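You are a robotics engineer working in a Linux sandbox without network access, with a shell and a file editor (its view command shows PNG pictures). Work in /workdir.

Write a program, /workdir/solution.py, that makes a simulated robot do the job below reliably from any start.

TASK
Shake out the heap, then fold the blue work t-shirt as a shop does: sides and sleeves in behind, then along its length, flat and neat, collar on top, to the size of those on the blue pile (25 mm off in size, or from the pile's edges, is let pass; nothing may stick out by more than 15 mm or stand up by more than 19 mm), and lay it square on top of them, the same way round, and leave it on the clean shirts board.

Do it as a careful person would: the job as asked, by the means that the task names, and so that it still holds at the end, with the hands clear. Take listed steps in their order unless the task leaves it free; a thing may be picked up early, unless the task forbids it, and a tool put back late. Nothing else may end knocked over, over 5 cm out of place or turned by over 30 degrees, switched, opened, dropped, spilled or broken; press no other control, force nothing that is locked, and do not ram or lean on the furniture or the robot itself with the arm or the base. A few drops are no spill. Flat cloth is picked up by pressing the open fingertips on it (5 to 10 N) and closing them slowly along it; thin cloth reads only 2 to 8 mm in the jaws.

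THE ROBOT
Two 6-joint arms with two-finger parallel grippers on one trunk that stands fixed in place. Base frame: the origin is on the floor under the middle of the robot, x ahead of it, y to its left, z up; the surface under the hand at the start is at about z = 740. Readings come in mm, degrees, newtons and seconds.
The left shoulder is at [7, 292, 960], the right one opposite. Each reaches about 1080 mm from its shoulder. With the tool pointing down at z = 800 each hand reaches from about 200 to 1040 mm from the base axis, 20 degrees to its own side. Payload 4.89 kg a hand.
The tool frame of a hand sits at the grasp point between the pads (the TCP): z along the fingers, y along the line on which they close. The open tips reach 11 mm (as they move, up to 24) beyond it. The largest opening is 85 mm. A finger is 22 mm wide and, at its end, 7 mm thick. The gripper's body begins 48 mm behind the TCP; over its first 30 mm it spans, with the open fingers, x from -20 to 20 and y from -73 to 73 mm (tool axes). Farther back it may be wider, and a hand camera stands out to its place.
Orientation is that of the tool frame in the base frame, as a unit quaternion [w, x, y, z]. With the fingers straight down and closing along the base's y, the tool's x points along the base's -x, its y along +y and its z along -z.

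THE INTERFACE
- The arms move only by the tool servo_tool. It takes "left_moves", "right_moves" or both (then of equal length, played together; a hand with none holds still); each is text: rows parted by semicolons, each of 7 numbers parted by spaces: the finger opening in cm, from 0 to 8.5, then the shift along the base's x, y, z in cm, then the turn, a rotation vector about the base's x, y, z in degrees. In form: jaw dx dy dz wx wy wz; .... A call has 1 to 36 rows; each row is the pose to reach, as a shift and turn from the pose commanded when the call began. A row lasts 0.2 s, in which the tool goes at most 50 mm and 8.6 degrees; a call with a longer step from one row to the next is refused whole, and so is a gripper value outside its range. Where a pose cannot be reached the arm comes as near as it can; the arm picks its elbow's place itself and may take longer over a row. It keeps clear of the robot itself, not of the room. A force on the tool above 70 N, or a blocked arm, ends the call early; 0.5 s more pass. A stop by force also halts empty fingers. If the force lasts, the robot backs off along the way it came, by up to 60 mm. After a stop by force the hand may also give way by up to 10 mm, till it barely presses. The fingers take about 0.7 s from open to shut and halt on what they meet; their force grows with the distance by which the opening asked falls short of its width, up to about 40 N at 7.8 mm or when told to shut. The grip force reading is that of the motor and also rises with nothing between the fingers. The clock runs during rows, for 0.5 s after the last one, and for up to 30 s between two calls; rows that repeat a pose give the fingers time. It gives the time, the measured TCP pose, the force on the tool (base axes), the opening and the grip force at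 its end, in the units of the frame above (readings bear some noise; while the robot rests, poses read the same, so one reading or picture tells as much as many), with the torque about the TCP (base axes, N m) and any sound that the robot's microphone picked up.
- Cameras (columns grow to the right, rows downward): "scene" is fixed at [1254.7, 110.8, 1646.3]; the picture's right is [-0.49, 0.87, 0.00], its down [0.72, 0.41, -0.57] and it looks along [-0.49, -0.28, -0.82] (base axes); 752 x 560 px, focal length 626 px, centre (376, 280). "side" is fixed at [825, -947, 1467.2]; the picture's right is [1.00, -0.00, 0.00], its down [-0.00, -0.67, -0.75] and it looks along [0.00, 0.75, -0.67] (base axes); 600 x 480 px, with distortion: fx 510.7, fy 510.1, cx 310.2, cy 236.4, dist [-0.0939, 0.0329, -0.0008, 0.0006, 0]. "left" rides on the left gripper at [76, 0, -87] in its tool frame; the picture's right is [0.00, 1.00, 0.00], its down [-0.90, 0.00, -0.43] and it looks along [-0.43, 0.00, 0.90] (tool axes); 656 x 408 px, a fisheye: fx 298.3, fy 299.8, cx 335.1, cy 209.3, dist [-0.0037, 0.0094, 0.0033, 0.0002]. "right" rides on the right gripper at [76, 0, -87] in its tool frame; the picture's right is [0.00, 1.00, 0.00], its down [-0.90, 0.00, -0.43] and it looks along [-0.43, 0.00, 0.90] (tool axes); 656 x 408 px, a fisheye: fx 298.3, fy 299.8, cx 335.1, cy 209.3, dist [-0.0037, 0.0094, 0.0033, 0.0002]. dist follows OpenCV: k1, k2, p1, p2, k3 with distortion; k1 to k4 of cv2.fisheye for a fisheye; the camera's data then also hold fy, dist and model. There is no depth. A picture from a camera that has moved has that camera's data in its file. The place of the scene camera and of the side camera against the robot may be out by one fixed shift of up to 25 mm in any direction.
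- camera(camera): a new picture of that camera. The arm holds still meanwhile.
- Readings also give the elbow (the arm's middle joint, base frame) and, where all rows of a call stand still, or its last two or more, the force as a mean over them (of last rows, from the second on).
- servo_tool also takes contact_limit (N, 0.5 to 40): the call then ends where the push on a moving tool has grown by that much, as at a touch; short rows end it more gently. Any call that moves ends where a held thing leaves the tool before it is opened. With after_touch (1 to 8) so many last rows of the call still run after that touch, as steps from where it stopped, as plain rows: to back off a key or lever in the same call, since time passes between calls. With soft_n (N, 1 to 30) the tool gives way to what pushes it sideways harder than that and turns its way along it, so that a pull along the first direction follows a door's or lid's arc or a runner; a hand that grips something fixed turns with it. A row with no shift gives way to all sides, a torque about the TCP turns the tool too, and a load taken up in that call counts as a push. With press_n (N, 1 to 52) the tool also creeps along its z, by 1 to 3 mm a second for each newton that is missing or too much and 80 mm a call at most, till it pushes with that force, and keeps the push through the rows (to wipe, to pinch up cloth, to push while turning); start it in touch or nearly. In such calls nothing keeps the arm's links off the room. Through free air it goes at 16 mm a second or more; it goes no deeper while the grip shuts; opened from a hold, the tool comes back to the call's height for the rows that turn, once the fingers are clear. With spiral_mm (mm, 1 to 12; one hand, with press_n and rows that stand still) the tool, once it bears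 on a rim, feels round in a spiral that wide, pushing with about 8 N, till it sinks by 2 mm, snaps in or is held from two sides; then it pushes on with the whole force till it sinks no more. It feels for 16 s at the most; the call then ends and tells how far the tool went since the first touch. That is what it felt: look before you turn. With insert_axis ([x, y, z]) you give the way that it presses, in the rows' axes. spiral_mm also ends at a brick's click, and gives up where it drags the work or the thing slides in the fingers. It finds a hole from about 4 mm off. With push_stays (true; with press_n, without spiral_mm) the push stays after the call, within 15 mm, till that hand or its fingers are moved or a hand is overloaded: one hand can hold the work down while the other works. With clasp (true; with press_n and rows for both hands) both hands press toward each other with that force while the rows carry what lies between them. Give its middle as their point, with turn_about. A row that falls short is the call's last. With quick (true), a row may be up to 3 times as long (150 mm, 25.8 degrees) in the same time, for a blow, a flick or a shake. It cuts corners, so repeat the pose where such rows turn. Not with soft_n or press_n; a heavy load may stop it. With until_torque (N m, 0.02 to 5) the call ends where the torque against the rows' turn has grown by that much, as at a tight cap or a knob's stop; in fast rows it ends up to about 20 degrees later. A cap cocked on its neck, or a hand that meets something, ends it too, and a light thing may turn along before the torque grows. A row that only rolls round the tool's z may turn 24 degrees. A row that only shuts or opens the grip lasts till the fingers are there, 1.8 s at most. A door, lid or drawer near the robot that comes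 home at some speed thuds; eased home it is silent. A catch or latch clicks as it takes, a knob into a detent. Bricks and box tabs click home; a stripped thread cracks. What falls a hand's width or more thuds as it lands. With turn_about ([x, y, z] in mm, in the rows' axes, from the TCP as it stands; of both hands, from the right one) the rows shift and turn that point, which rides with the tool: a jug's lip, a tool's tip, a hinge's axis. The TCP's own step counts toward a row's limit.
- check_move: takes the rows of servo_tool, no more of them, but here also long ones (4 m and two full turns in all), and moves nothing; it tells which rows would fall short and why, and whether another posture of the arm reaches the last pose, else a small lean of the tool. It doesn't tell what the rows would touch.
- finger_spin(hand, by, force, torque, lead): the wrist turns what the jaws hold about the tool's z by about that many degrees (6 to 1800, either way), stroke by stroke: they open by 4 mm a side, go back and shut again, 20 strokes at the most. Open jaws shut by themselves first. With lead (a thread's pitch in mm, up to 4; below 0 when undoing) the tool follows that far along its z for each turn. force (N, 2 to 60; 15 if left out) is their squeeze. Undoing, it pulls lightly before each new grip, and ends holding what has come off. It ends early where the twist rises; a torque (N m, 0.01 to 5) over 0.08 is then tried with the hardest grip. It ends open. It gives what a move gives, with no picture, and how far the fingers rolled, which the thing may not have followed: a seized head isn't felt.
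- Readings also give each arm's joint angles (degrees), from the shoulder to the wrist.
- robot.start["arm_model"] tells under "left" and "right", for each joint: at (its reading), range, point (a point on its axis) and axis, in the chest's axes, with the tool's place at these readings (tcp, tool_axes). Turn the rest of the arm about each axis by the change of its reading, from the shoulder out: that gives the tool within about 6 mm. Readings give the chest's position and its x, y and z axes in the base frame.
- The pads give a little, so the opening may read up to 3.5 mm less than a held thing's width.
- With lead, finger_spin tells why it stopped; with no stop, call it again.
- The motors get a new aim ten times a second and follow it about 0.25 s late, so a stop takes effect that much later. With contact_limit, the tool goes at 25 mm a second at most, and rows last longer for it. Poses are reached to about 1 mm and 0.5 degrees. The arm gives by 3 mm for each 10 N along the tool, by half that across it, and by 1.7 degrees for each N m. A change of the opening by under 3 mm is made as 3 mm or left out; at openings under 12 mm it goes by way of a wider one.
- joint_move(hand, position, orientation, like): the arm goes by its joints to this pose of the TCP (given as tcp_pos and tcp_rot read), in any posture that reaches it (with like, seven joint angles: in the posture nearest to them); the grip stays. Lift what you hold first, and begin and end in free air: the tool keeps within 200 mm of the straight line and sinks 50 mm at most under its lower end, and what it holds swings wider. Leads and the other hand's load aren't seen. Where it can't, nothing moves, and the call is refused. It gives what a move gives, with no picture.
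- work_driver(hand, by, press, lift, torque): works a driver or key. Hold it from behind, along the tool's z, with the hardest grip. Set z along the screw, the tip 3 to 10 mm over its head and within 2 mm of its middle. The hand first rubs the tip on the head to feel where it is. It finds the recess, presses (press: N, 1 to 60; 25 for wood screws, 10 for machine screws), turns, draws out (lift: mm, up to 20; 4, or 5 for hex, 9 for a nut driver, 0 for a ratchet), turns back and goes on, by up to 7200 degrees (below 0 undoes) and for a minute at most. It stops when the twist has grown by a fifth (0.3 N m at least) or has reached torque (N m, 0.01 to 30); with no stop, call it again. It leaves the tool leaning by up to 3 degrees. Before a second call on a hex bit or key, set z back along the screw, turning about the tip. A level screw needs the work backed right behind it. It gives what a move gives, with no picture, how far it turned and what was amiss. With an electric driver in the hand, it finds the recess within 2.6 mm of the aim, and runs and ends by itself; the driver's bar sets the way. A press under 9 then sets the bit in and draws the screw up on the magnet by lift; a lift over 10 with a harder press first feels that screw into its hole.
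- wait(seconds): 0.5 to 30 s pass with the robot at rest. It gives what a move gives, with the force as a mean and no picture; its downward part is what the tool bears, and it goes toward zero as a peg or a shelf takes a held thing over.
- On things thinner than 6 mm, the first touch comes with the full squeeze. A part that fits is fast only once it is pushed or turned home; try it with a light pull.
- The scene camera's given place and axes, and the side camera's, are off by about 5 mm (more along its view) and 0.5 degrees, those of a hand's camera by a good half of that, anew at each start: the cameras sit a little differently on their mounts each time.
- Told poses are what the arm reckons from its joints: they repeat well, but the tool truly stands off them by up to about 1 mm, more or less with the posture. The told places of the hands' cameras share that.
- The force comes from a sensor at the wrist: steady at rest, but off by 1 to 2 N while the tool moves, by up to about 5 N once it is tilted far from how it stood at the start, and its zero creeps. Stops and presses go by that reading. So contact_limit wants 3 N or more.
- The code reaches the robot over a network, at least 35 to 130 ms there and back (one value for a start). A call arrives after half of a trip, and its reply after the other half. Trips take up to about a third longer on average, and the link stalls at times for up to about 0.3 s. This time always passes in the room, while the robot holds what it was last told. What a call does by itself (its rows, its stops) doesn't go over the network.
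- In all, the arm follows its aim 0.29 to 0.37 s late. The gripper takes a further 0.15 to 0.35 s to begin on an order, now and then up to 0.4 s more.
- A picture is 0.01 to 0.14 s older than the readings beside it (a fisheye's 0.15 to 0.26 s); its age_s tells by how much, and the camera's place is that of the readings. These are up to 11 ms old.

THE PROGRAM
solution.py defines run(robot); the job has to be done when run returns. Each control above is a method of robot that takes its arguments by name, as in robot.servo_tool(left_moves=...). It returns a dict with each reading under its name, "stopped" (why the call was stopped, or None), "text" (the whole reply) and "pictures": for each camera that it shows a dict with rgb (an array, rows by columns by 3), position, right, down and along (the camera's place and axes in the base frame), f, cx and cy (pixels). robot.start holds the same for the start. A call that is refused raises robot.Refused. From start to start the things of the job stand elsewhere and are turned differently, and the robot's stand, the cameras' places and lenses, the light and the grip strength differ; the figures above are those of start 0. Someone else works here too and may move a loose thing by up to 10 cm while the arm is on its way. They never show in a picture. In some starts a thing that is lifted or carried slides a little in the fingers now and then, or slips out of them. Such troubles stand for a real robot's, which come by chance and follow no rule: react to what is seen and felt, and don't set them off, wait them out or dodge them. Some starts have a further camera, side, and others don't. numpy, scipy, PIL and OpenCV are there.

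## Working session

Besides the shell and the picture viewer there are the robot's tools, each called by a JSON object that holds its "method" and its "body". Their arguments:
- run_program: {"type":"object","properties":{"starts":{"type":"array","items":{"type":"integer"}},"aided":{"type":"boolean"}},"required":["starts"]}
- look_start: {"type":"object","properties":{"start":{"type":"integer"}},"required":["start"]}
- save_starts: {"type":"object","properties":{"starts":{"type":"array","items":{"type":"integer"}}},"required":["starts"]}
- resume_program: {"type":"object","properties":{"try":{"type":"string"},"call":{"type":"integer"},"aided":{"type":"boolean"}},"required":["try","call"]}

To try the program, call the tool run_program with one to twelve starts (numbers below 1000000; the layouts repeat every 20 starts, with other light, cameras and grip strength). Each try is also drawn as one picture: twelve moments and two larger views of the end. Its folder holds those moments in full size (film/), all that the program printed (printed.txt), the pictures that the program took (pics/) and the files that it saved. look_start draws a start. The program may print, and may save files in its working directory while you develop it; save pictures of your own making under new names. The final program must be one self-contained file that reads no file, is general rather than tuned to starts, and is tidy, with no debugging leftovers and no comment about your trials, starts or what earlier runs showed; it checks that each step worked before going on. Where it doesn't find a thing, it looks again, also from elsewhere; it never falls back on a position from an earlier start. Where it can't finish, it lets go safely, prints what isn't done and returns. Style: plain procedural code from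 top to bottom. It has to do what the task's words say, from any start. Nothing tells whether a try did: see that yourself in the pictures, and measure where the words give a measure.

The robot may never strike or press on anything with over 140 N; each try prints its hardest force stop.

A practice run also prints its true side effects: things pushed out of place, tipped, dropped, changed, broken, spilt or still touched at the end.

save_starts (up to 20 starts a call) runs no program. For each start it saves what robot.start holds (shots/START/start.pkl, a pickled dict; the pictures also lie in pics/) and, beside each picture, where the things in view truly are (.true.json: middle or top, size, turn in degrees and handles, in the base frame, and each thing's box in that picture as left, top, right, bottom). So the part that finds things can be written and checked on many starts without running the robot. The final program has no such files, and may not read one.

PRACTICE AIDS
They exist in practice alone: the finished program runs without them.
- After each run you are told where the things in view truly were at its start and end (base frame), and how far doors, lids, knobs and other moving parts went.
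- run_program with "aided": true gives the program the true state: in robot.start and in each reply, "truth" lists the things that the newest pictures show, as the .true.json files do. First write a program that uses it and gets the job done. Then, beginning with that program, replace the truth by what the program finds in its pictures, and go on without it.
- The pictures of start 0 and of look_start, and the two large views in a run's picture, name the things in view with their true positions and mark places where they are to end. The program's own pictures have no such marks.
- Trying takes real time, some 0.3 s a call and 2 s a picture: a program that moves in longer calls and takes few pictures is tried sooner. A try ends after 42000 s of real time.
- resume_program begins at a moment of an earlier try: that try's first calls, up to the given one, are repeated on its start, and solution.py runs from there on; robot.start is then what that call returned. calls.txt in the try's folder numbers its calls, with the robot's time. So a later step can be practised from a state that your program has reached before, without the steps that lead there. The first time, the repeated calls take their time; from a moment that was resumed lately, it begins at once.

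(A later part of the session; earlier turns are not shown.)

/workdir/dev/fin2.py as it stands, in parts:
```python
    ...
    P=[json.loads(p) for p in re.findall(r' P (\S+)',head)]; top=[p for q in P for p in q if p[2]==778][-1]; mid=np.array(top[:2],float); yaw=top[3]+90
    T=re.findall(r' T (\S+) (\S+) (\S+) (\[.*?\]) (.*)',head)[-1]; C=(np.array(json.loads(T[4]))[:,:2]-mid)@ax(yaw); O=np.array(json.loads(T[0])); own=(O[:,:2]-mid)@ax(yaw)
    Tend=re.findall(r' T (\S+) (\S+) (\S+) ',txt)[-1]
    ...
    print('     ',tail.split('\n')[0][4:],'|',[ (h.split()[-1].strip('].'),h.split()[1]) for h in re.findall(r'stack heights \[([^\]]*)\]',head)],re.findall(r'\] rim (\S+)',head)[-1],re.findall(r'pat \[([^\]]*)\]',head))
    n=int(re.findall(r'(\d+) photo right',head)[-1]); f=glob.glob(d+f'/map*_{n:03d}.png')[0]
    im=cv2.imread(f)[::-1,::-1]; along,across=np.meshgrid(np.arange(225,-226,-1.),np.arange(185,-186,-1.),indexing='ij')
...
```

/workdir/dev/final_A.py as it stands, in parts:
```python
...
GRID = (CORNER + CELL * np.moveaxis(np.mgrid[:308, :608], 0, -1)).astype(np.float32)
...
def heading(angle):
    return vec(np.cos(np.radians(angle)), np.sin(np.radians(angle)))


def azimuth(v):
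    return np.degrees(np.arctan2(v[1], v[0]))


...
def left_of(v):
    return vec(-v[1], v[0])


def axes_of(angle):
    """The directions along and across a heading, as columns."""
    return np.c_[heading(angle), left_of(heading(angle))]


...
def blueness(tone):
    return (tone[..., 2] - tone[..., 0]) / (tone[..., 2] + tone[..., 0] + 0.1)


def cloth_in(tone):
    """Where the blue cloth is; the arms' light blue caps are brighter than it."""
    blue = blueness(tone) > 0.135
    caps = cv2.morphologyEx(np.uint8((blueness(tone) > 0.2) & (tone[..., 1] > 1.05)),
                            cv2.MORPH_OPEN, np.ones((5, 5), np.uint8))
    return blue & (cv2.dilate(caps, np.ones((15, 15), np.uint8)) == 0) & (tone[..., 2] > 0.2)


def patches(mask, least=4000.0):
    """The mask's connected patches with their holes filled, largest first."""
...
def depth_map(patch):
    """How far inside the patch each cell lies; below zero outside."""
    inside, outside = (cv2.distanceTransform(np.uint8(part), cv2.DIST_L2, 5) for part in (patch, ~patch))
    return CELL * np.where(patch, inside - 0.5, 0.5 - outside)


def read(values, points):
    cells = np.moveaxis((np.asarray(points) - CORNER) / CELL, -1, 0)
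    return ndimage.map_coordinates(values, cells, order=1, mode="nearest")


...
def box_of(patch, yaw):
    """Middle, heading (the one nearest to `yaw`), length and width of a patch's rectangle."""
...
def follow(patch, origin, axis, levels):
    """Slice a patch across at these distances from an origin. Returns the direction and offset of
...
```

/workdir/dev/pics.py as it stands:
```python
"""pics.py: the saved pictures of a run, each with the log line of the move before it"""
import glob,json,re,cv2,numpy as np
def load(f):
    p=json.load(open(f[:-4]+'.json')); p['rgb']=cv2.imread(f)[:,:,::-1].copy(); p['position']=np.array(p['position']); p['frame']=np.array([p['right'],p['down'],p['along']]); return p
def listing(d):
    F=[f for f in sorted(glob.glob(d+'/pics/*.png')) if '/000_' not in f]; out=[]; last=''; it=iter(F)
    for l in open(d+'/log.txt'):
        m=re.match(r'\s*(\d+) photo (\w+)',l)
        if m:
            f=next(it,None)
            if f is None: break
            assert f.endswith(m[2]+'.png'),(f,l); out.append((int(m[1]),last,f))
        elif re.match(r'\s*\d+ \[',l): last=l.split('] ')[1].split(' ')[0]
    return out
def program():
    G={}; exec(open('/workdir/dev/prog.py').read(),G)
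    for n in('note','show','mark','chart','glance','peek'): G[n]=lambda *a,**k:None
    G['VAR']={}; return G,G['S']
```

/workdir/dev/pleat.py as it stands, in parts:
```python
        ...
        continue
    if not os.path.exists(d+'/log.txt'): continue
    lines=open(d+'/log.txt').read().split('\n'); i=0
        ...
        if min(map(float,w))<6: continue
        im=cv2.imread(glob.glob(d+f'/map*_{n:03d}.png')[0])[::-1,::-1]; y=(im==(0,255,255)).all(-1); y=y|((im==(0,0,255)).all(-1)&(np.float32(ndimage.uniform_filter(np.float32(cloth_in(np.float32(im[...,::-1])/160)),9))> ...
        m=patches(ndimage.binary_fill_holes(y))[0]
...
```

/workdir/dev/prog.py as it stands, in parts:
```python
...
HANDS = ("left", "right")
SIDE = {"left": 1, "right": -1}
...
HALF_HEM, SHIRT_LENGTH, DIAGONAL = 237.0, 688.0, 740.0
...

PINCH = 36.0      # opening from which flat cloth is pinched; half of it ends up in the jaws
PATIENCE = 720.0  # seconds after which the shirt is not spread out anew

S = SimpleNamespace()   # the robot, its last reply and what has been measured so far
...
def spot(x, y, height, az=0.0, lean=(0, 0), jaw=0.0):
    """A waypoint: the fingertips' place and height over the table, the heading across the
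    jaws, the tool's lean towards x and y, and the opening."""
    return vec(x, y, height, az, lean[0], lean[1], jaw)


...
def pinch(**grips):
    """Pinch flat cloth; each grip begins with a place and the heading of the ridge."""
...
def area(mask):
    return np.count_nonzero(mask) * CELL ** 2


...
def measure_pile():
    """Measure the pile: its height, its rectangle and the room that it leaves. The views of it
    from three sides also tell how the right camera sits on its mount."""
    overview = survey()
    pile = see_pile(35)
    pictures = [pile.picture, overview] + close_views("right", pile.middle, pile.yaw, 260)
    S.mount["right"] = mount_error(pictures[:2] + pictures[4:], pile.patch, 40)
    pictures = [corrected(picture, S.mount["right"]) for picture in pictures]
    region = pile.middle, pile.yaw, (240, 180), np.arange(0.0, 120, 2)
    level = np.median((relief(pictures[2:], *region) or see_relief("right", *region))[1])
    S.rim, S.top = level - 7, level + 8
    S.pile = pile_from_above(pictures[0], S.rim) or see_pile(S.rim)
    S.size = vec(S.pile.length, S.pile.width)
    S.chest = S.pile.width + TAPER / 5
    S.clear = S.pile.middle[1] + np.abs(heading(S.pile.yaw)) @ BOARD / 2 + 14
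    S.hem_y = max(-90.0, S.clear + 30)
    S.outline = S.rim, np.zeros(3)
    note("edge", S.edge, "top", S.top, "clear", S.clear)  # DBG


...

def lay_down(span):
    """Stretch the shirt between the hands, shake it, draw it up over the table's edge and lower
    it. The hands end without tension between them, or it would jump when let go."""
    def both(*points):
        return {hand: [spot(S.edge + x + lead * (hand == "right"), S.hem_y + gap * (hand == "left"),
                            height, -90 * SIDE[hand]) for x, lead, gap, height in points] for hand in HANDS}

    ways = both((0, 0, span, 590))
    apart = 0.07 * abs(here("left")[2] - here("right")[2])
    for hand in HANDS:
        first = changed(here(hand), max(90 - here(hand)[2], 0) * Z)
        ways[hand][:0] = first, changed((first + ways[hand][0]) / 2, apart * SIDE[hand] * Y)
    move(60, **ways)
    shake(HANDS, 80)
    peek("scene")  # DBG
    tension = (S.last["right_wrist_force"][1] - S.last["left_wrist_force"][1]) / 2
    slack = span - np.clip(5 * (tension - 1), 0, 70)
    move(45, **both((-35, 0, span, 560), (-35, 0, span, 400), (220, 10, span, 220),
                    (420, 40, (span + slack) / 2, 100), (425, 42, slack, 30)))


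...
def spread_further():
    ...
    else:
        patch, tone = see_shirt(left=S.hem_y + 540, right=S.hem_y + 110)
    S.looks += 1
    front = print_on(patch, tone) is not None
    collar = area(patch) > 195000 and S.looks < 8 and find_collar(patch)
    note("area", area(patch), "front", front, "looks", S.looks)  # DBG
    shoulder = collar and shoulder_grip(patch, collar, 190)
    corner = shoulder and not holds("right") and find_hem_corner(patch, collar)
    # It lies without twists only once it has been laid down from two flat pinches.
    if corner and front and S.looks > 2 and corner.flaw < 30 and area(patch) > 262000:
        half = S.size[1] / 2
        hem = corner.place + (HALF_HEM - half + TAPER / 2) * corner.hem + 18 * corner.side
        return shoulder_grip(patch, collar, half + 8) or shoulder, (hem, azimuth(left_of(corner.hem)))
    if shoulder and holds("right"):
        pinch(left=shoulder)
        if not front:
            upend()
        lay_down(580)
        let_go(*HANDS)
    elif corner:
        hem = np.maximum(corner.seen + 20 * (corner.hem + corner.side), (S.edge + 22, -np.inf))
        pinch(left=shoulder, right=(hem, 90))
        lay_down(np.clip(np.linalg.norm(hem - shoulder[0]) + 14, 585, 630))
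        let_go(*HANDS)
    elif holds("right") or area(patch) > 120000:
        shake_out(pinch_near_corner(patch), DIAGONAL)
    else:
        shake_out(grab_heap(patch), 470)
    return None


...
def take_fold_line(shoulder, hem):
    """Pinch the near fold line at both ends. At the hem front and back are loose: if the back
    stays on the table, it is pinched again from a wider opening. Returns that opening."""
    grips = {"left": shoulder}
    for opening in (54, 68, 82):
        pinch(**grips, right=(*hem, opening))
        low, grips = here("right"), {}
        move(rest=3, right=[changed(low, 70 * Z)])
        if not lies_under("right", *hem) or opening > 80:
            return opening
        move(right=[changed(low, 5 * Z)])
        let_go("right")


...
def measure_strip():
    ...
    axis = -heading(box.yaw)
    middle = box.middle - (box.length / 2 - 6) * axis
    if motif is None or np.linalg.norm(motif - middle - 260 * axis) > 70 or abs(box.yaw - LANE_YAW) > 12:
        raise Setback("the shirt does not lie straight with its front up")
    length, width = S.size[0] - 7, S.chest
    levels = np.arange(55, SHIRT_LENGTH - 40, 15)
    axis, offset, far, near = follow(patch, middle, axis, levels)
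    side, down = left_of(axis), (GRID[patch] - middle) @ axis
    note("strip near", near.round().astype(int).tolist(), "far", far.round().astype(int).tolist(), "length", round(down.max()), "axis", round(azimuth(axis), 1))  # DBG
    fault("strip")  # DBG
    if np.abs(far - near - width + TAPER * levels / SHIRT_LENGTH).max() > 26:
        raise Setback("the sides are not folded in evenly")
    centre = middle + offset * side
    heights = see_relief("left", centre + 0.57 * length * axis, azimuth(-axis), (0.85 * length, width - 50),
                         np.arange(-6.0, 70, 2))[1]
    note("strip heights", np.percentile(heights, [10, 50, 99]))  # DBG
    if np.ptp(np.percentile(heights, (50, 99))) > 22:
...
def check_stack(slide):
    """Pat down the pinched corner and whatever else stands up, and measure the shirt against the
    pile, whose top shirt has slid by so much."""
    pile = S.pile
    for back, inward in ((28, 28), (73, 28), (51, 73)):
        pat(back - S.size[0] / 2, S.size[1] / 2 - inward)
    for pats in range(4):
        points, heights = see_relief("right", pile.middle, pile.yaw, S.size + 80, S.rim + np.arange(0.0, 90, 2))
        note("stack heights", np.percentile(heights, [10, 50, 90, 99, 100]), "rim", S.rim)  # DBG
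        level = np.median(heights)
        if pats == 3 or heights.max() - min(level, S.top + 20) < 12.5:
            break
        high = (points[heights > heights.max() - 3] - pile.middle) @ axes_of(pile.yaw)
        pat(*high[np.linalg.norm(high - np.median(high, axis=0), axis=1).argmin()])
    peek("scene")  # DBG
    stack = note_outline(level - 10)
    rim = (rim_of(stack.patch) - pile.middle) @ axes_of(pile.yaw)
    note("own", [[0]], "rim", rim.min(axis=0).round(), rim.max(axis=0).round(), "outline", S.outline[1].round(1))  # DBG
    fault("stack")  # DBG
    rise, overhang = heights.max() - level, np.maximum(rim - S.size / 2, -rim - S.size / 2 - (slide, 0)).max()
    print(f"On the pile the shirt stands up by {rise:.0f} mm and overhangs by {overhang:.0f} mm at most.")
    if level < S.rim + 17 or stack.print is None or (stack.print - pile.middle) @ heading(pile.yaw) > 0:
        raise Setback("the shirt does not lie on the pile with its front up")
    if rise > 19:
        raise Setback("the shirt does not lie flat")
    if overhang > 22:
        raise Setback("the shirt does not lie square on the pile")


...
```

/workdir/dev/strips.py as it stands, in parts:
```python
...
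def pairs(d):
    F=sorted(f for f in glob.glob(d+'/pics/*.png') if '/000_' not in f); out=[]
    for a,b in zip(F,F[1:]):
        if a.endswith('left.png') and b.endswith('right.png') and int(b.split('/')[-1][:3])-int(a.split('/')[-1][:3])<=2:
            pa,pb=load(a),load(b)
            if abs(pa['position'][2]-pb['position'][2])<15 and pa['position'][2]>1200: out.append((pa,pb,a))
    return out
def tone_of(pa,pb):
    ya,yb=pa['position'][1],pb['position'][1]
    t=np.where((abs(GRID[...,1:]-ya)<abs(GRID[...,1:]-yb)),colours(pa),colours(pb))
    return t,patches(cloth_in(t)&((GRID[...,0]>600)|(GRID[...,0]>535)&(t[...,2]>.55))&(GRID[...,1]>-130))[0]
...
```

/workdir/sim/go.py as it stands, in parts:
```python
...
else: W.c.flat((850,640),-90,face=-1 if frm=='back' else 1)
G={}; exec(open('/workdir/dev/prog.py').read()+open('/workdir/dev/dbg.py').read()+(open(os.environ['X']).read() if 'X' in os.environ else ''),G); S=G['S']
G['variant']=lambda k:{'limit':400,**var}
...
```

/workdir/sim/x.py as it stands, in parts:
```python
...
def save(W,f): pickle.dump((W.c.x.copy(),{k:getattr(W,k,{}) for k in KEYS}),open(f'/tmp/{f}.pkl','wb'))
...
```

```bash
cd /workdir; cat > /tmp/t.py <<'E'
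import sys,pickle,os; sys.path.insert(0,'dev')
from strips import *
exec(open('dev/truth021.py').read()); TR=T; rows=[]
def feats(t,m):
    box=box_of(m,82); axis=-heading(box.yaw); middle=box.middle-(box.length/2-6)*axis; levels=np.arange(55,688-40,15)
    axis,off,far,near=follow(m,middle,axis,levels); side=left_of(axis); c=middle+off*side
    dn=(GRID-c)@axis; ac=(GRID-c)@side
    white=(depth_map(m)>15)&(blueness(t)<.12)&(t[...,0]>.75)
    w=np.c_[dn[white],ac[white]]; lo=w[:,0].max(); text=w[w[:,0]>lo-30]
    for _ in range(3):
        k,b=np.polyfit(text[:,1],text[:,0],1); text=w[abs(w[:,0]-k*w[:,1]-b)<13]
    tips=[np.mean(ac[s&(dn<dn[s].min()+3)]) for s in (m&(ac<-20)&(ac>-115),m&(ac>20)&(ac<125))]
    tipd=[dn[s].min() for s in (m&(ac<-20)&(ac>-115),m&(ac>20)&(ac<125))]
    ch=levels<375; cs=np.polyfit(levels[ch],((far+near)/2)[ch],1)
    return [azimuth(axis)+97.7,np.degrees(k),(text[:,1].min()+text[:,1].max())/2,np.mean(tips),tipd[1]-tipd[0],np.degrees(cs[0]),(far-near)[2:6].mean()]
for d in sorted(glob.glob('runs/01[567]_start*')+glob.glob('runs/021_*')):
    k=int(d[-3:])
    if '021' in d:
        f=feats(*tone_of(*pairs(d)[-1][:2])); mid,own,neck,top,_,_=TR[k]; A=axes_of(top[2]+90)
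        rows.append([k,*f,((np.array(neck)-top[:2])@A)[1],((np.array(mid)-top[:2])@A)[1],np.nan,np.nan]); continue
    txt=open(d+'/log.txt').read()
    if 'stack heights' not in txt: continue
    head=txt.split('stack heights')[0]; n=int(re.findall(r'(\d+) photo right',head.rsplit('strip near',1)[0])[-1])
    im=cv2.imread(glob.glob(d+f'/map*_{n:03d}.png')[0])[::-1,::-1]; t=np.float32(im[...,::-1])/160; y=(im==(0,255,255)).all(-1)
    m=patches(ndimage.binary_fill_holes(y|cloth_in(t)&(GRID[...,0]>620)&(GRID[...,1]>-60)))[0]
    P=[json.loads(p) for p in re.findall(r' P (\S+)',head)]; top=[p for q in P for p in q if p[2]==778][-1]; A=axes_of(top[3]+90)
    TT=re.findall(r' T (\S+) (\S+) (\S+) (\[.*?\]) (.*)',head)[-1]; own=(np.array(json.loads(TT[0]))[:,:2]-top[:2])@A; mid=(np.array(json.loads(TT[3]))[:2]-top[:2])@A
    C=np.array(json.loads(TT[4])); C=(C[:,:2]-top[:2])@A if C.ndim>1 else np.full((4,2),np.nan)
    rows.append([k,*feats(t,m),own[4,1],mid[1],C[C[:,0]>0,1].mean(),C[C[:,0]<0,1].mean()])
R=np.array(rows); np.save('/tmp/R.npy',R); np.set_printoptions(linewidth=200,suppress=True)
print('start axis tilt textac tipsac tipdiff chestslope width | neck mid shoulders fold'); print(R.round(1))
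for j,n in((8,'neck'),(9,'mid'),(10,'sh')):
    ok=np.isfinite(R[:,j]); print(n,R[ok,j].mean().round(1),R[ok,j].std().round(1),[round(np.corrcoef(R[ok,i],R[ok,j])[0,1],2) for i in range(1,8)])
E
python3 /tmp/t.py 2>&1 | grep -v Warn
```

```text
start axis tilt textac tipsac tipdiff chestslope width | neck mid shoulders fold
[[263.    0.1  -0.7  -8.4   0.4  -7.8   1.  275.4   6.3   7.6  20.1   4. ]
 [264.   -0.8   0.5  -7.2  -2.4 -10.6   2.1 285.5  -7.3  -2.   13.3  -1. ]
 [268.    0.3   2.3   2.9  -2.2  -7.6   2.5 282.5 -37.3 -13.7 -28.3 -12.9]
 [269.   -1.7   0.7 -19.6 -21.4 -12.5   2.3 290.7  -8.   -9.6 -10.7  -5.4]
 [271.   -0.6   1.7  -4.3  -3.1  -7.6   0.6 290.   -1.2   1.4  10.8   0.3]
 [272.   -0.1   0.1  -1.7   1.5  -8.5   1.  280.5 -10.4  -0.6   3.7  -0.5]
 [273.    0.5   0.6  -0.8   2.1  -4.1   1.4 268.2   1.2   6.   12.7   3.5]
 [274.    0.4   0.2  -6.4   1.  -11.8   0.1 287.2 -12.1  -1.1  -1.7   5.5]
 [276.   -0.1   0.3  -1.9  -0.7  -3.1   1.2 278.1 -13.3   0.6   5.1  -1.8]
 [277.    0.8   1.4   0.4   9.5  -1.2   1.4 271.3  -6.4   2.9   8.3  -0.3]
 [280.    1.2  -0.1  20.8  16.4   0.4   0.8 267.8 -56.  -11.1 -22.2  -4.9]
 [281.    0.9   2.1  -0.3  10.2  -0.7   0.8 282.6 -25.7  -2.2  -1.2   0.3]
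 [282.   -0.9   1.6  -5.3  -7.8 -10.8   2.7 287.1 -17.2  -6.6 -13.7  -2.5]
 [283.    0.6   1.   -7.2   5.2   1.1   0.4 280.   -9.4   0.1  14.3  -5.4]
 [284.   -0.1  -0.2   4.6   2.   -5.6   1.5 275.2  -8.4   4.6  14.7   2.7]
 [285.   -0.8   2.6 -13.3  -5.6  -5.6   1.2 289.3 -17.1  -6.5 -13.8  -9.5]
 [287.   -0.3   1.8  -7.7   1.3 -10.    2.2 285.2 -41.3 -15.   -9.3  -6.8]
 [288.    0.2   1.7  -2.7  13.3  -7.9   1.  270.5 -19.1   0.   10.6  -6.7]
 [290.    0.5   0.6   3.6   6.7  -4.1   1.1 282.9 -22.   -2.7  -4.   -1.9]
 [291.   -0.3   0.8  -4.3  -3.9  -9.    1.5 288.  -10.9  -3.7   3.5  -8.8]
 [295.   -0.6  -0.1  -7.   -2.6 -12.1   0.9 283.6  -1.4   3.   15.3  -0.9]
 [299.    0.3   0.4  -2.4  -0.7  -5.2   0.9 280.3 -10.7  -0.2   9.6  -0.9]
 [402.    0.3   2.7 -13.2  -2.6  -9.8  -0.1 300.4 -18.4  -8.9  -1.7  -7.1]
 [403.   -1.    1.  -10.2 -10.9  -8.2   1.3 292.8   8.5   4.4  14.9   1.8]
 [406.    0.1   0.5  -2.6  -1.2  -7.7   1.  283.6 -13.5  -0.7  -1.   -4.5]
 [409.    0.8   1.8  -4.8   5.3  -5.9   0.9 279.2 -30.3  -7.5 -11.7  -4.2]
 [410.    1.2   2.5  -1.3   5.4   0.1   1.6 289.1 -18.7  -1.1   6.4   0.2]
 [413.   -0.9   1.3  -9.9 -11.   -8.5   2.  286.6  16.    3.5  11.3  -6.2]
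 [414.    1.    1.8  -3.9   3.8  -2.8   1.2 271.9  -1.1   5.6  10.4   0.8]
 [416.   -0.6   2.5  -7.5  -0.2  -0.1   0.6 289.5 -11.2 -10.3   6.7 -16.8]
 [417.    1.5   1.5  -0.7  11.1   1.3   2.2 272.  -31.6  -5.7 -13.3  -6.9]
 [418.   -0.1  -0.1  -4.2  -3.1 -11.1   0.7 281.3 -10.3  -2.5  -2.7  -2.1]
 [419.   -0.4  -0.1  -5.2  -1.5  -9.4   1.1 288.3 -12.1  -1.2   8.8   4.9]
 [300.    0.5   1.3  -3.8  -0.5  -4.3   0.9 279.8 -12.6  -2.8   nan   nan]
 [301.   -0.4   3.1 -16.6  -1.6  -6.7   0.8 290.6  -9.1  -8.8   nan   nan]
 [302.   -1.3   1.3 -11.9  -7.2  -9.3   0.7 287.4   8.1   4.7   nan   nan]
 [303.   -0.5   0.8 -12.9  -7.1  -7.    1.6 284.8  11.8   3.6   nan   nan]
 [304.    0.    0.1  -4.7  -0.8  -8.    1.7 278.9  -0.1   2.1   nan   nan]
 [305.   -1.   -0.1  -7.6  -8.6 -13.4   1.  291.6   5.3   3.    nan   nan]
 [306.    0.1   0.7  -4.2  -4.8  -7.8   1.4 282.2  -6.9  -2.6   nan   nan]
 [307.   -0.    2.9  -6.9  -5.9  -8.4   1.2 294.8 -28.9 -13.5   nan   nan]
 [308.    1.    1.7  -2.3   1.   -0.4   1.2 291.4 -25.6  -8.2   nan   nan]
 [309.    0.8   4.6 -11.4   0.1  -1.2   1.8 285.6 -42.  -13.2   nan   nan]
 [310.   -0.2   2.3  -7.1  -5.7  -6.2   1.5 289.6  -1.4   1.7   nan   nan]
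 [311.    0.4   1.3   0.7   5.9   0.7   1.  285.3  -8.    1.6   nan   nan]]
neck -12.4 14.7 [np.float64(-0.54), np.float64(-0.37), np.float64(-0.45), np.float64(-0.51), np.float64(-0.35), np.float64(-0.1), np.float64(0.13)]
mid -2.3 5.9 [np.float64(-0.12), np.float64(-0.55), np.float64(0.02), np.float64(-0.02), np.float64(-0.07), np.float64(-0.19), np.float64(-0.3)]
sh 2.0 11.7 [np.float64(-0.15), np.float64(-0.32), np.float64(-0.23), np.float64(-0.06), np.float64(-0.02), np.float64(-0.3), np.float64(-0.05)]
```

```bash
cd /workdir; cp dev/prog.py dev/prog_021.py; python3 - <<'E'
s=open('dev/prog.py').read()
def rep(a,b):
    global s
    assert s.count(a)==1,(s.count(a),a); s=s.replace(a,b)
rep('''PINCH = 36.0      # opening from which flat cloth is pinched; half of it ends up in the jaws
''','''PINCH = 36.0      # opening from which flat cloth is pinched; half of it ends up in the jaws
HEM_PINCH = 54.0  # a wider one, for at the hem front and back are loose and both must be caught
''')
rep('''def lay_down(span):
    """Stretch the shirt between the hands, shake it, draw it up over the table's edge and lower
    it. The hands end without tension between them, or it would jump when let go."""
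    def both(*points):
        return {hand: [spot(S.edge + x + lead * (hand == "right"), S.hem_y + gap * (hand == "left"),
                            height, -90 * SIDE[hand]) for x, lead, gap, height in points] for hand in HANDS}
''','''def lay_down(span, lead=42):
    """Stretch the shirt between the hands, shake it, draw it up over the table's edge and lower
    it. The right hand goes further, by as much as it has more cloth hanging from it. The hands
    end without tension between them, or the shirt would jump when let go."""
    def both(*points):
        return {hand: [spot(S.edge + x + share * lead * (hand == "right"), S.hem_y + gap * (hand == "left"),
                            height, -90 * SIDE[hand]) for x, share, gap, height in points] for hand in HANDS}
''')
rep('''(220, 10, span, 220),
                    (420, 40, (span + slack) / 2, 100), (425, 42, slack, 30)))''','''(220, 0.25, span, 220),
                    (420, 0.95, (span + slack) / 2, 100), (425, 1, slack, 30)))''')
rep('''        hem = np.maximum(corner.seen + 20 * (corner.hem + corner.side), (S.edge + 22, -np.inf))
        pinch(left=shoulder, right=(hem, 90))
        lay_down(np.clip(np.linalg.norm(hem - shoulder[0]) + 14, 585, 630))
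''','''        hem = np.maximum(corner.seen + 35 * corner.hem + 20 * corner.side, (S.edge + 36, -np.inf))
        pinch(left=shoulder, right=(hem, 90, HEM_PINCH))
        lay_down(np.clip(np.linalg.norm(hem - shoulder[0]) + 14, 585, 630), lead=18)
''')
rep('''    # It lies without twists only once it has been laid down from two flat pinches.
    if corner and front and S.looks > 2 and corner.flaw < 30 and area(patch) > 262000:
''','''    # It lies without twists only once it has been laid down from two flat pinches. A pleat across
    # it shortens it, and is worth laying it down a few times more.
    smooth = corner and (corner.place - collar.middle) @ collar.axis > SHIRT_LENGTH - (16 if S.looks < 6 else 50)
    if smooth and front and S.looks > 2 and corner.flaw < 30 and area(patch) > 262000:
''')
rep('''    """Pinch the near fold line at both ends. At the hem front and back are loose: if the back
    stays on the table, it is pinched again from a wider opening. Returns that opening."""''','''    """Pinch the near fold line at both ends. If at the hem the back stays on the table, it is
    pinched again from a wider opening. Returns that opening."""''')
rep("    for opening in (54, 68, 82):","    for opening in (HEM_PINCH, 68, 82):")
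rep("S.hem_y = max(-90.0, S.clear + 30)","S.hem_y = max(-90.0, S.clear + 45)")
open('dev/prog.py','w').write(s)
E
sed -e "s#/workdir/dev/prog.py#/workdir/dev/prog_021.py#" sim/go.py > sim/go_old.py
(TAG=p timeout 560 python3 -u sim/go.py 3 a back "dict(limit=125)" 2>&1 | tail -2 | cut -c1-200) & (TAG=q timeout 560 python3 -u sim/go_old.py 3 a back "dict(limit=125)" 2>&1 | tail -2 | cut -c1-200); wait; for t in p q; do grep -E "collar|hem corner|area|SETBACK|strip near|lay_down>move  " /tmp/w/${t}_start3/log.txt | cut -c1-200; echo; done
```

```text
clasp gaps [19.5, 12.5]
t 128 board [ 697. -149.   83.] along 217.0 902.0 across -143.0 155.0 top 765.0 real 100
clasp gaps [19.5, 12.5]
t 128 board [ 696. -148.   83.] along 218.0 903.0 across -147.0 161.0 top 764.0 real 105
      collar [851. 590. -90.] error 0.62
      area 331518.75 front False looks 1
      hem corner [615. -98.] [615. -98.] hem 0 side 90 from collar 726 flaw 1
 21 [   22s t=28.6] spread_further>lay_down>move  l:[1010,527,30,-90,10,1] F[-0.1,-0.5,-0.2] w3.0 g38 r:[1028,-81,30,90,26,9] F[-0.1,0.6,-0.2] w3.0 g38
      collar [850. 589. -89.] error 0.68
      area 290000.0 front True looks 2
      hem corner [625. -95.] [621. -95.] hem 0 side 88 from collar 721 flaw 3
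 31 [   45s t=48.4] spread_further>lay_down>move  l:[1010,521,30,-90,9,1] F[-0.0,-0.4,-0.2] w3.0 g38 r:[1028,-81,30,90,26,9] F[-0.0,0.4,-0.1] w3.0 g38
      collar [850. 584. -90.] error 0.7
      area 305162.5 front False looks 3
      hem corner [ 625. -100.] [ 623. -100.] hem 0 side 90 from collar 721 flaw 3
 41 [   69s t=68.2] spread_further>lay_down>move  l:[1010,521,30,-90,9,1] F[-0.0,-0.4,-0.2] w3.0 g38 r:[1028,-81,30,90,26,9] F[-0.0,0.4,-0.1] w3.0 g38
      collar [851. 585. -90.] error 0.69
      area 303762.5 front True looks 4
      hem corner [ 625. -100.] [ 623. -100.] hem 0 side 90 from collar 722 flaw 3
      strip near [-151, -156, -152, -153, -151, -152, -150, -150, -149, -146, -147, -143, -146, -147, -145, -143, -146, -142, -143, -144, -141, -142, -141, -143, -142, -142, -144, -142, -142, -143, -1

      collar [851. 580. -90.] error 0.51
      area 331725.0 front False looks 1
      hem corner [ 615. -108.] [ 615. -108.] hem 0 side 90 from collar 727 flaw 0
 21 [   22s t=28.2] spread_further>lay_down>move  l:[1010,520,30,-90,9,1] F[-0.0,-0.5,-0.2] w3.0 g38 r:[1052,-90,30,90,32,11] F[-0.1,0.5,-0.2] w3.0 g38
      collar [846. 581. -90.] error 0.86
      area 302606.25 front True looks 2
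      hem corner [ 620. -102.] [ 618. -103.] hem 0 side 90 from collar 721 flaw 3
 31 [   42s t=47.6] spread_further>lay_down>move  l:[1010,513,30,-90,9,1] F[-0.1,-0.4,-0.2] w3.0 g38 r:[1052,-90,30,90,32,11] F[-0.1,0.5,-0.2] w3.0 g38
      collar [846. 577. -89.] error 0.74
      area 300000.0 front False looks 3
      hem corner [ 625. -108.] [ 623. -108.] hem 0 side 90 from collar 720 flaw 4
 41 [   67s t=67.0] spread_further>lay_down>move  l:[1010,512,30,-90,9,1] F[-0.1,-0.4,-0.2] w3.0 g38 r:[1052,-90,30,90,32,11] F[-0.1,0.4,-0.1] w3.0 g38
      collar [845. 577. -90.] error 0.69
      area 302718.75 front True looks 4
      hem corner [ 618. -108.] [ 617. -108.] hem 0 side 91 from collar 721 flaw 3
      strip near [-151, -144, -149, -145, -145, -146, -142, -147, -146, -144, -145, -143, -141, -141, -140, -138, -141, -137, -137, -138, -133, -139, -137, -138, -139, -137, -139, -138, -139, -139, -1
```

```bash
cd /workdir; grep -v '# DBG' dev/prog.py > solution.py; cp solution.py dev/final_B.py; python3 -c "
import solution; print(solution.run)"; awk 'length>118{print NR": "length}' solution.py; diff dev/final_A.py solution.py
```

```text
<function run at 0x7f726d66c2c0>
41a42
> HEM_PINCH = 54.0  # a wider one, for at the hem front and back are loose and both must be caught
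690c691
<     S.hem_y = max(-90.0, S.clear + 30)
---
>     S.hem_y = max(-90.0, S.clear + 45)
798c799
< def lay_down(span):
---
> def lay_down(span, lead=42):
800c801,802
<     it. The hands end without tension between them, or it would jump when let go."""
---
>     it. The right hand goes further, by as much as it has more cloth hanging from it. The hands
>     end without tension between them, or the shirt would jump when let go."""
802,803c804,805
<         return {hand: [spot(S.edge + x + lead * (hand == "right"), S.hem_y + gap * (hand == "left"),
<                             height, -90 * SIDE[hand]) for x, lead, gap, height in points] for hand in HANDS}
---
>         return {hand: [spot(S.edge + x + share * lead * (hand == "right"), S.hem_y + gap * (hand == "left"),
>                             height, -90 * SIDE[hand]) for x, share, gap, height in points] for hand in HANDS}
814,815c816,817
<     move(45, **both((-35, 0, span, 560), (-35, 0, span, 400), (220, 10, span, 220),
<                     (420, 40, (span + slack) / 2, 100), (425, 42, slack, 30)))
---
>     move(45, **both((-35, 0, span, 560), (-35, 0, span, 400), (220, 0.25, span, 220),
>                     (420, 0.95, (span + slack) / 2, 100), (425, 1, slack, 30)))
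852,853c854,857
<     # It lies without twists only once it has been laid down from two flat pinches.
<     if corner and front and S.looks > 2 and corner.flaw < 30 and area(patch) > 262000:
---
>     # It lies without twists only once it has been laid down from two flat pinches. A pleat across
>     # it shortens it, and is worth laying it down a few times more.
>     smooth = corner and (corner.place - collar.middle) @ collar.axis > SHIRT_LENGTH - (16 if S.looks < 6 else 50)
>     if smooth and front and S.looks > 2 and corner.flaw < 30 and area(patch) > 262000:
864,866c868,870
<         hem = np.maximum(corner.seen + 20 * (corner.hem + corner.side), (S.edge + 22, -np.inf))
<         pinch(left=shoulder, right=(hem, 90))
<         lay_down(np.clip(np.linalg.norm(hem - shoulder[0]) + 14, 585, 630))
---
>         hem = np.maximum(corner.seen + 35 * corner.hem + 20 * corner.side, (S.edge + 36, -np.inf))
>         pinch(left=shoulder, right=(hem, 90, HEM_PINCH))
>         lay_down(np.clip(np.linalg.norm(hem - shoulder[0]) + 14, 585, 630), lead=18)
994,995c998,999
<     """Pinch the near fold line at both ends. At the hem front and back are loose: if the back
<     stays on the table, it is pinched again from a wider opening. Returns that opening."""
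---
>     """Pinch the near fold line at both ends. If at the hem the back stays on the table, it is
>     pinched again from a wider opening. Returns that opening."""
997c1001
<     for opening in (54, 68, 82):
---
>     for opening in (HEM_PINCH, 68, 82):
```

{"method": "run_program", "body": {"starts": [312,313,314,315,316,317,318,319,320,321,327,329]}}

```text
start 312: the program ran to its end; ended at 339 s after 157 calls; force stops 0; side effects: none; picture: runs/022_start312/film.png
truly, at the start (base frame, mm): clean shirts board top [923.0, -447.0, 781.0], turned -81.0 degrees; blue work t-shirt middle [823.0, 37.0, 784.0], its own corners (two of the hem, then the upper outer ends) [[917.0, 45.0, 743.0], [813.0, 19.0, 742.0], [904.0, 162.0, 752.0], [892.0, -22.0, 741.0]], the middle of its top edge [714.0, 69.0, 744.0], 12% lying open
truly, at the end (base frame, mm): clean shirts board top [925.0, -443.0, 781.0], turned -80.0 degrees; blue work t-shirt middle [898.0, -446.0, 800.0], its own corners (two of the hem, then the upper outer ends) [[1017.0, -391.0, 796.0], [1031.0, -451.0, 798.0], [939.0, -383.0, 797.0], [980.0, -465.0, 801.0]], the middle of its top edge [1084.0, -420.0, 790.0], 30% lying open; folded work t-shirt middle [916.0, -441.0, 778.0], turned -79.0 degrees; folded work t-shirt middle [932.0, -438.0, 758.0], turned -82.0 degrees; clean shirts board middle [925.0, -443.0, 744.0], turned -80.0 degrees
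On the pile the shirt stands up by 8 mm and overhangs by 7 mm at most.
The shirt lies folded on the pile.

start 313: the program ran to its end; ended at 347 s after 158 calls; force stops 0; side effects: none; picture: runs/022_start313/film.png
truly, at the start (base frame, mm): clean shirts board top [887.0, -447.0, 781.0], turned -99.0 degrees; blue work t-shirt middle [823.0, 37.0, 784.0], its own corners (two of the hem, then the upper outer ends) [[917.0, 45.0, 743.0], [813.0, 19.0, 742.0], [904.0, 162.0, 752.0], [892.0, -22.0, 741.0]], the middle of its top edge [714.0, 69.0, 744.0], 12% lying open; folded work t-shirt middle [880.0, -442.0, 778.0], turned -98.0 degrees; folded work t-shirt middle [895.0, -454.0, 758.0], turned -100.0 degrees; clean shirts board middle [887.0, -447.0, 744.0], turned -99.0 degrees
truly, at the end (base frame, mm): clean shirts board top [887.0, -441.0, 781.0], turned -98.0 degrees; blue work t-shirt middle [859.0, -427.0, 799.0], its own corners (two of the hem, then the upper outer ends) [[993.0, -402.0, 796.0], [995.0, -484.0, 799.0], [922.0, -383.0, 798.0], [930.0, -492.0, 807.0]], the middle of its top edge [1041.0, -457.0, 790.0], 30% lying open; folded work t-shirt middle [879.0, -437.0, 778.0], turned -97.0 degrees; folded work t-shirt middle [894.0, -450.0, 758.0], turned -99.0 degrees; clean shirts board middle [887.0, -441.0, 744.0], turned -98.0 degrees
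On the pile the shirt stands up by 12 mm and overhangs by 16 mm at most.
The shirt lies folded on the pile.

start 314: the program ran to its end; ended at 364 s after 168 calls; force stops 0; side effects: none; picture: runs/022_start314/film.png
truly, at the start (base frame, mm): clean shirts board top [877.0, -425.0, 781.0], turned -105.0 degrees; blue work t-shirt middle [823.0, 37.0, 784.0], its own corners (two of the hem, then the upper outer ends) [[917.0, 45.0, 743.0], [813.0, 19.0, 742.0], [904.0, 162.0, 752.0], [892.0, -22.0, 741.0]], the middle of its top edge [714.0, 69.0, 744.0], 12% lying open
truly, at the end (base frame, mm): clean shirts board top [877.0, -422.0, 781.0], turned -104.0 degrees; blue work t-shirt middle [848.0, -412.0, 799.0], its own corners (two of the hem, then the upper outer ends) [[970.0, -412.0, 794.0], [939.0, -489.0, 798.0], [935.0, -377.0, 801.0], [915.0, -488.0, 802.0]], the middle of its top edge [1039.0, -459.0, 790.0], 30% lying open; folded work t-shirt middle [870.0, -416.0, 778.0], turned -103.0 degrees; folded work t-shirt middle [883.0, -423.0, 758.0], turned -105.0 degrees; clean shirts board middle [877.0, -422.0, 744.0], turned -104.0 degrees
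On the pile the shirt stands up by 10 mm and overhangs by 9 mm at most.
The shirt lies folded on the pile.

start 315: the program ran to its end; ended at 433 s after 194 calls; force stops 0; side effects: none; picture: runs/022_start315/film.png
truly, at the start (base frame, mm): clean shirts board top [860.0, -347.0, 781.0], turned -81.0 degrees; blue work t-shirt middle [807.0, 83.0, 784.0], its own corners (two of the hem, then the upper outer ends) [[713.0, 75.0, 743.0], [817.0, 101.0, 742.0], [726.0, -42.0, 752.0], [738.0, 142.0, 741.0]], the middle of its top edge [916.0, 51.0, 744.0], 12% lying open; folded work t-shirt middle [851.0, -344.0, 778.0], turned -80.0 degrees
truly, at the end (base frame, mm): clean shirts board top [857.0, -344.0, 781.0], turned -80.0 degrees; blue work t-shirt middle [829.0, -346.0, 800.0], its own corners (two of the hem, then the upper outer ends) [[944.0, -285.0, 794.0], [954.0, -345.0, 798.0], [881.0, -270.0, 800.0], [926.0, -391.0, 808.0]], the middle of its top edge [1017.0, -320.0, 790.0], 29% lying open; folded work t-shirt middle [848.0, -341.0, 778.0], turned -79.0 degrees; folded work t-shirt middle [864.0, -339.0, 758.0], turned -81.0 degrees; clean shirts board middle [857.0, -344.0, 744.0], turned -80.0 degrees
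On the pile the shirt stands up by 10 mm and overhangs by 6 mm at most.
The shirt lies folded on the pile.

start 316: the program ran to its end; ended at 434 s after 183 calls; force stops 0; side effects: none; picture: runs/022_start316/film.png
truly, at the start (base frame, mm): clean shirts board top [865.0, -338.0, 781.0], turned -101.0 degrees; blue work t-shirt middle [823.0, 37.0, 784.0], its own corners (two of the hem, then the upper outer ends) [[917.0, 45.0, 743.0], [813.0, 19.0, 742.0], [904.0, 162.0, 752.0], [892.0, -22.0, 741.0]], the middle of its top edge [714.0, 69.0, 744.0], 12% lying open
truly, at the end (base frame, mm): clean shirts board top [861.0, -334.0, 781.0], turned -100.0 degrees; blue work t-shirt middle [832.0, -329.0, 801.0], its own corners (two of the hem, then the upper outer ends) [[952.0, -298.0, 794.0], [939.0, -402.0, 797.0], [884.0, -306.0, 793.0], [913.0, -396.0, 803.0]], the middle of its top edge [1021.0, -378.0, 790.0], 31% lying open; folded work t-shirt middle [853.0, -329.0, 778.0], turned -99.0 degrees; folded work t-shirt middle [868.0, -339.0, 758.0], turned -102.0 degrees; clean shirts board middle [861.0, -334.0, 744.0], turned -100.0 degrees
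On the pile the shirt stands up by 12 mm and overhangs by 11 mm at most.
The shirt lies folded on the pile.

start 317: the simulator could not run this start; take another

start 318: the program ran to its end; ended at 349 s after 156 calls; force stops 0; side effects: none; picture: runs/022_start318/film.png
truly, at the start (base frame, mm): clean shirts board top [908.0, -352.0, 781.0], turned -92.0 degrees; blue work t-shirt middle [807.0, 83.0, 784.0], its own corners (two of the hem, then the upper outer ends) [[713.0, 75.0, 743.0], [817.0, 101.0, 742.0], [726.0, -42.0, 752.0], [738.0, 142.0, 741.0]], the middle of its top edge [916.0, 51.0, 744.0], 12% lying open
truly, at the end (base frame, mm): clean shirts board top [903.0, -346.0, 781.0], turned -89.0 degrees; blue work t-shirt middle [874.0, -339.0, 800.0], its own corners (two of the hem, then the upper outer ends) [[1008.0, -287.0, 795.0], [1014.0, -405.0, 799.0], [929.0, -303.0, 795.0], [953.0, -389.0, 803.0]], the middle of its top edge [1062.0, -327.0, 790.0], 30% lying open; folded work t-shirt middle [895.0, -342.0, 778.0], turned -88.0 degrees; folded work t-shirt middle [913.0, -348.0, 758.0], turned -91.0 degrees; clean shirts board middle [903.0, -346.0, 744.0], turned -89.0 degrees
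On the pile the shirt stands up by 12 mm and overhangs by 18 mm at most.
The shirt lies folded on the pile.

start 319: the program ran to its end; ended at 392 s after 180 calls; force stops 0; side effects: none; picture: runs/022_start319/film.png
truly, at the start (base frame, mm): clean shirts board top [895.0, -391.0, 781.0], turned -105.0 degrees; blue work t-shirt middle [807.0, 83.0, 784.0], its own corners (two of the hem, then the upper outer ends) [[713.0, 75.0, 743.0], [817.0, 101.0, 742.0], [726.0, -42.0, 752.0], [738.0, 142.0, 741.0]], the middle of its top edge [916.0, 51.0, 744.0], 12% lying open
truly, at the end (base frame, mm): clean shirts board top [895.0, -390.0, 781.0], turned -105.0 degrees; blue work t-shirt middle [868.0, -372.0, 800.0], its own corners (two of the hem, then the upper outer ends) [[987.0, -369.0, 795.0], [974.0, -440.0, 798.0], [944.0, -339.0, 797.0], [940.0, -455.0, 807.0]], the middle of its top edge [1058.0, -417.0, 790.0], 30% lying open; folded work t-shirt middle [888.0, -384.0, 778.0], turned -104.0 degrees; folded work t-shirt middle [901.0, -390.0, 758.0], turned -106.0 degrees; clean shirts board middle [895.0, -390.0, 744.0], turned -105.0 degrees
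On the pile the shirt stands up by 12 mm and overhangs by 12 mm at most.
The shirt lies folded on the pile.

start 320: the program ran to its end; ended at 364 s after 164 calls; force stops 0; side effects: none; picture: runs/022_start320/film.png
truly, at the start (base frame, mm): clean shirts board top [945.0, -379.0, 781.0], turned -76.0 degrees; blue work t-shirt middle [823.0, 37.0, 784.0], its own corners (two of the hem, then the upper outer ends) [[917.0, 45.0, 743.0], [813.0, 19.0, 742.0], [904.0, 162.0, 752.0], [892.0, -22.0, 741.0]], the middle of its top edge [714.0, 69.0, 744.0], 12% lying open
truly, at the end (base frame, mm): clean shirts board top [946.0, -371.0, 781.0], turned -73.0 degrees; blue work t-shirt middle [917.0, -378.0, 799.0], its own corners (two of the hem, then the upper outer ends) [[1021.0, -305.0, 795.0], [1050.0, -379.0, 798.0], [963.0, -304.0, 798.0], [1014.0, -412.0, 807.0]], the middle of its top edge [1100.0, -321.0, 790.0], 30% lying open; folded work t-shirt middle [937.0, -370.0, 778.0], turned -72.0 degrees; folded work t-shirt middle [952.0, -373.0, 758.0], turned -75.0 degrees; clean shirts board middle [946.0, -371.0, 744.0], turned -73.0 degrees
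On the pile the shirt stands up by 10 mm and overhangs by 8 mm at most.
The shirt lies folded on the pile.

start 321: the program ran to its end; ended at 431 s after 203 calls; force stops 0; side effects: none; picture: runs/022_start321/film.png
truly, at the start (base frame, mm): clean shirts board top [890.0, -368.0, 781.0], turned -105.0 degrees; blue work t-shirt middle [807.0, 83.0, 784.0], its own corners (two of the hem, then the upper outer ends) [[713.0, 75.0, 743.0], [817.0, 101.0, 742.0], [726.0, -42.0, 752.0], [738.0, 142.0, 741.0]], the middle of its top edge [916.0, 51.0, 744.0], 12% lying open; folded work t-shirt middle [883.0, -362.0, 778.0], turned -103.0 degrees; folded work t-shirt middle [895.0, -368.0, 758.0], turned -106.0 degrees; clean shirts board middle [890.0, -368.0, 744.0], turned -105.0 degrees
truly, at the end (base frame, mm): clean shirts board top [889.0, -364.0, 781.0], turned -104.0 degrees; blue work t-shirt middle [863.0, -350.0, 800.0], its own corners (two of the hem, then the upper outer ends) [[967.0, -335.0, 792.0], [970.0, -411.0, 798.0], [937.0, -321.0, 804.0], [935.0, -437.0, 806.0]], the middle of its top edge [1052.0, -401.0, 790.0], 31% lying open; folded work t-shirt middle [881.0, -358.0, 778.0], turned -103.0 degrees; folded work t-shirt middle [895.0, -365.0, 758.0], turned -105.0 degrees; clean shirts board middle [889.0, -364.0, 744.0], turned -104.0 degrees
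On the pile the shirt stands up by 14 mm and overhangs by 8 mm at most.
The shirt lies folded on the pile.

start 327: the program ran to its end; ended at 462 s after 200 calls; force stops 0; side effects: none; picture: runs/022_start327/film.png
truly, at the start (base frame, mm): clean shirts board top [941.0, -344.0, 781.0], turned -99.0 degrees; blue work t-shirt middle [807.0, 83.0, 784.0], its own corners (two of the hem, then the upper outer ends) [[713.0, 75.0, 743.0], [817.0, 101.0, 742.0], [726.0, -42.0, 752.0], [738.0, 142.0, 741.0]], the middle of its top edge [916.0, 51.0, 744.0], 12% lying open; folded work t-shirt middle [934.0, -338.0, 778.0], turned -97.0 degrees
truly, at the end (base frame, mm): clean shirts board top [941.0, -341.0, 781.0], turned -99.0 degrees; blue work t-shirt middle [916.0, -336.0, 799.0], its own corners (two of the hem, then the upper outer ends) [[1035.0, -310.0, 795.0], [1033.0, -393.0, 797.0], [974.0, -307.0, 796.0], [998.0, -409.0, 805.0]], the middle of its top edge [1108.0, -362.0, 790.0], 30% lying open; folded work t-shirt middle [930.0, -336.0, 778.0], turned -97.0 degrees; folded work t-shirt middle [948.0, -349.0, 758.0], turned -100.0 degrees; clean shirts board middle [941.0, -341.0, 744.0], turned -99.0 degrees
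On the pile the shirt stands up by 10 mm and overhangs by 5 mm at most.
The shirt lies folded on the pile.

start 329: the program ran to its end; ended at 406 s after 180 calls; force stops 0; side effects: none; picture: runs/022_start329/film.png
truly, at the start (base frame, mm): clean shirts board top [919.0, -438.0, 781.0], turned -102.0 degrees; blue work t-shirt middle [807.0, 83.0, 784.0], its own corners (two of the hem, then the upper outer ends) [[713.0, 75.0, 743.0], [817.0, 101.0, 742.0], [726.0, -42.0, 752.0], [738.0, 142.0, 741.0]], the middle of its top edge [916.0, 51.0, 744.0], 12% lying open
truly, at the end (base frame, mm): clean shirts board top [919.0, -428.0, 781.0], turned -100.0 degrees; blue work t-shirt middle [888.0, -423.0, 799.0], its own corners (two of the hem, then the upper outer ends) [[1005.0, -408.0, 795.0], [997.0, -491.0, 797.0], [962.0, -381.0, 798.0], [960.0, -502.0, 803.0]], the middle of its top edge [1072.0, -474.0, 790.0], 30% lying open; folded work t-shirt middle [912.0, -423.0, 778.0], turned -99.0 degrees; folded work t-shirt middle [926.0, -434.0, 758.0], turned -102.0 degrees; clean shirts board middle [919.0, -428.0, 744.0], turned -100.0 degrees
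On the pile the shirt stands up by 10 mm and overhangs by 10 mm at most.
The shirt lies folded on the pile.
```

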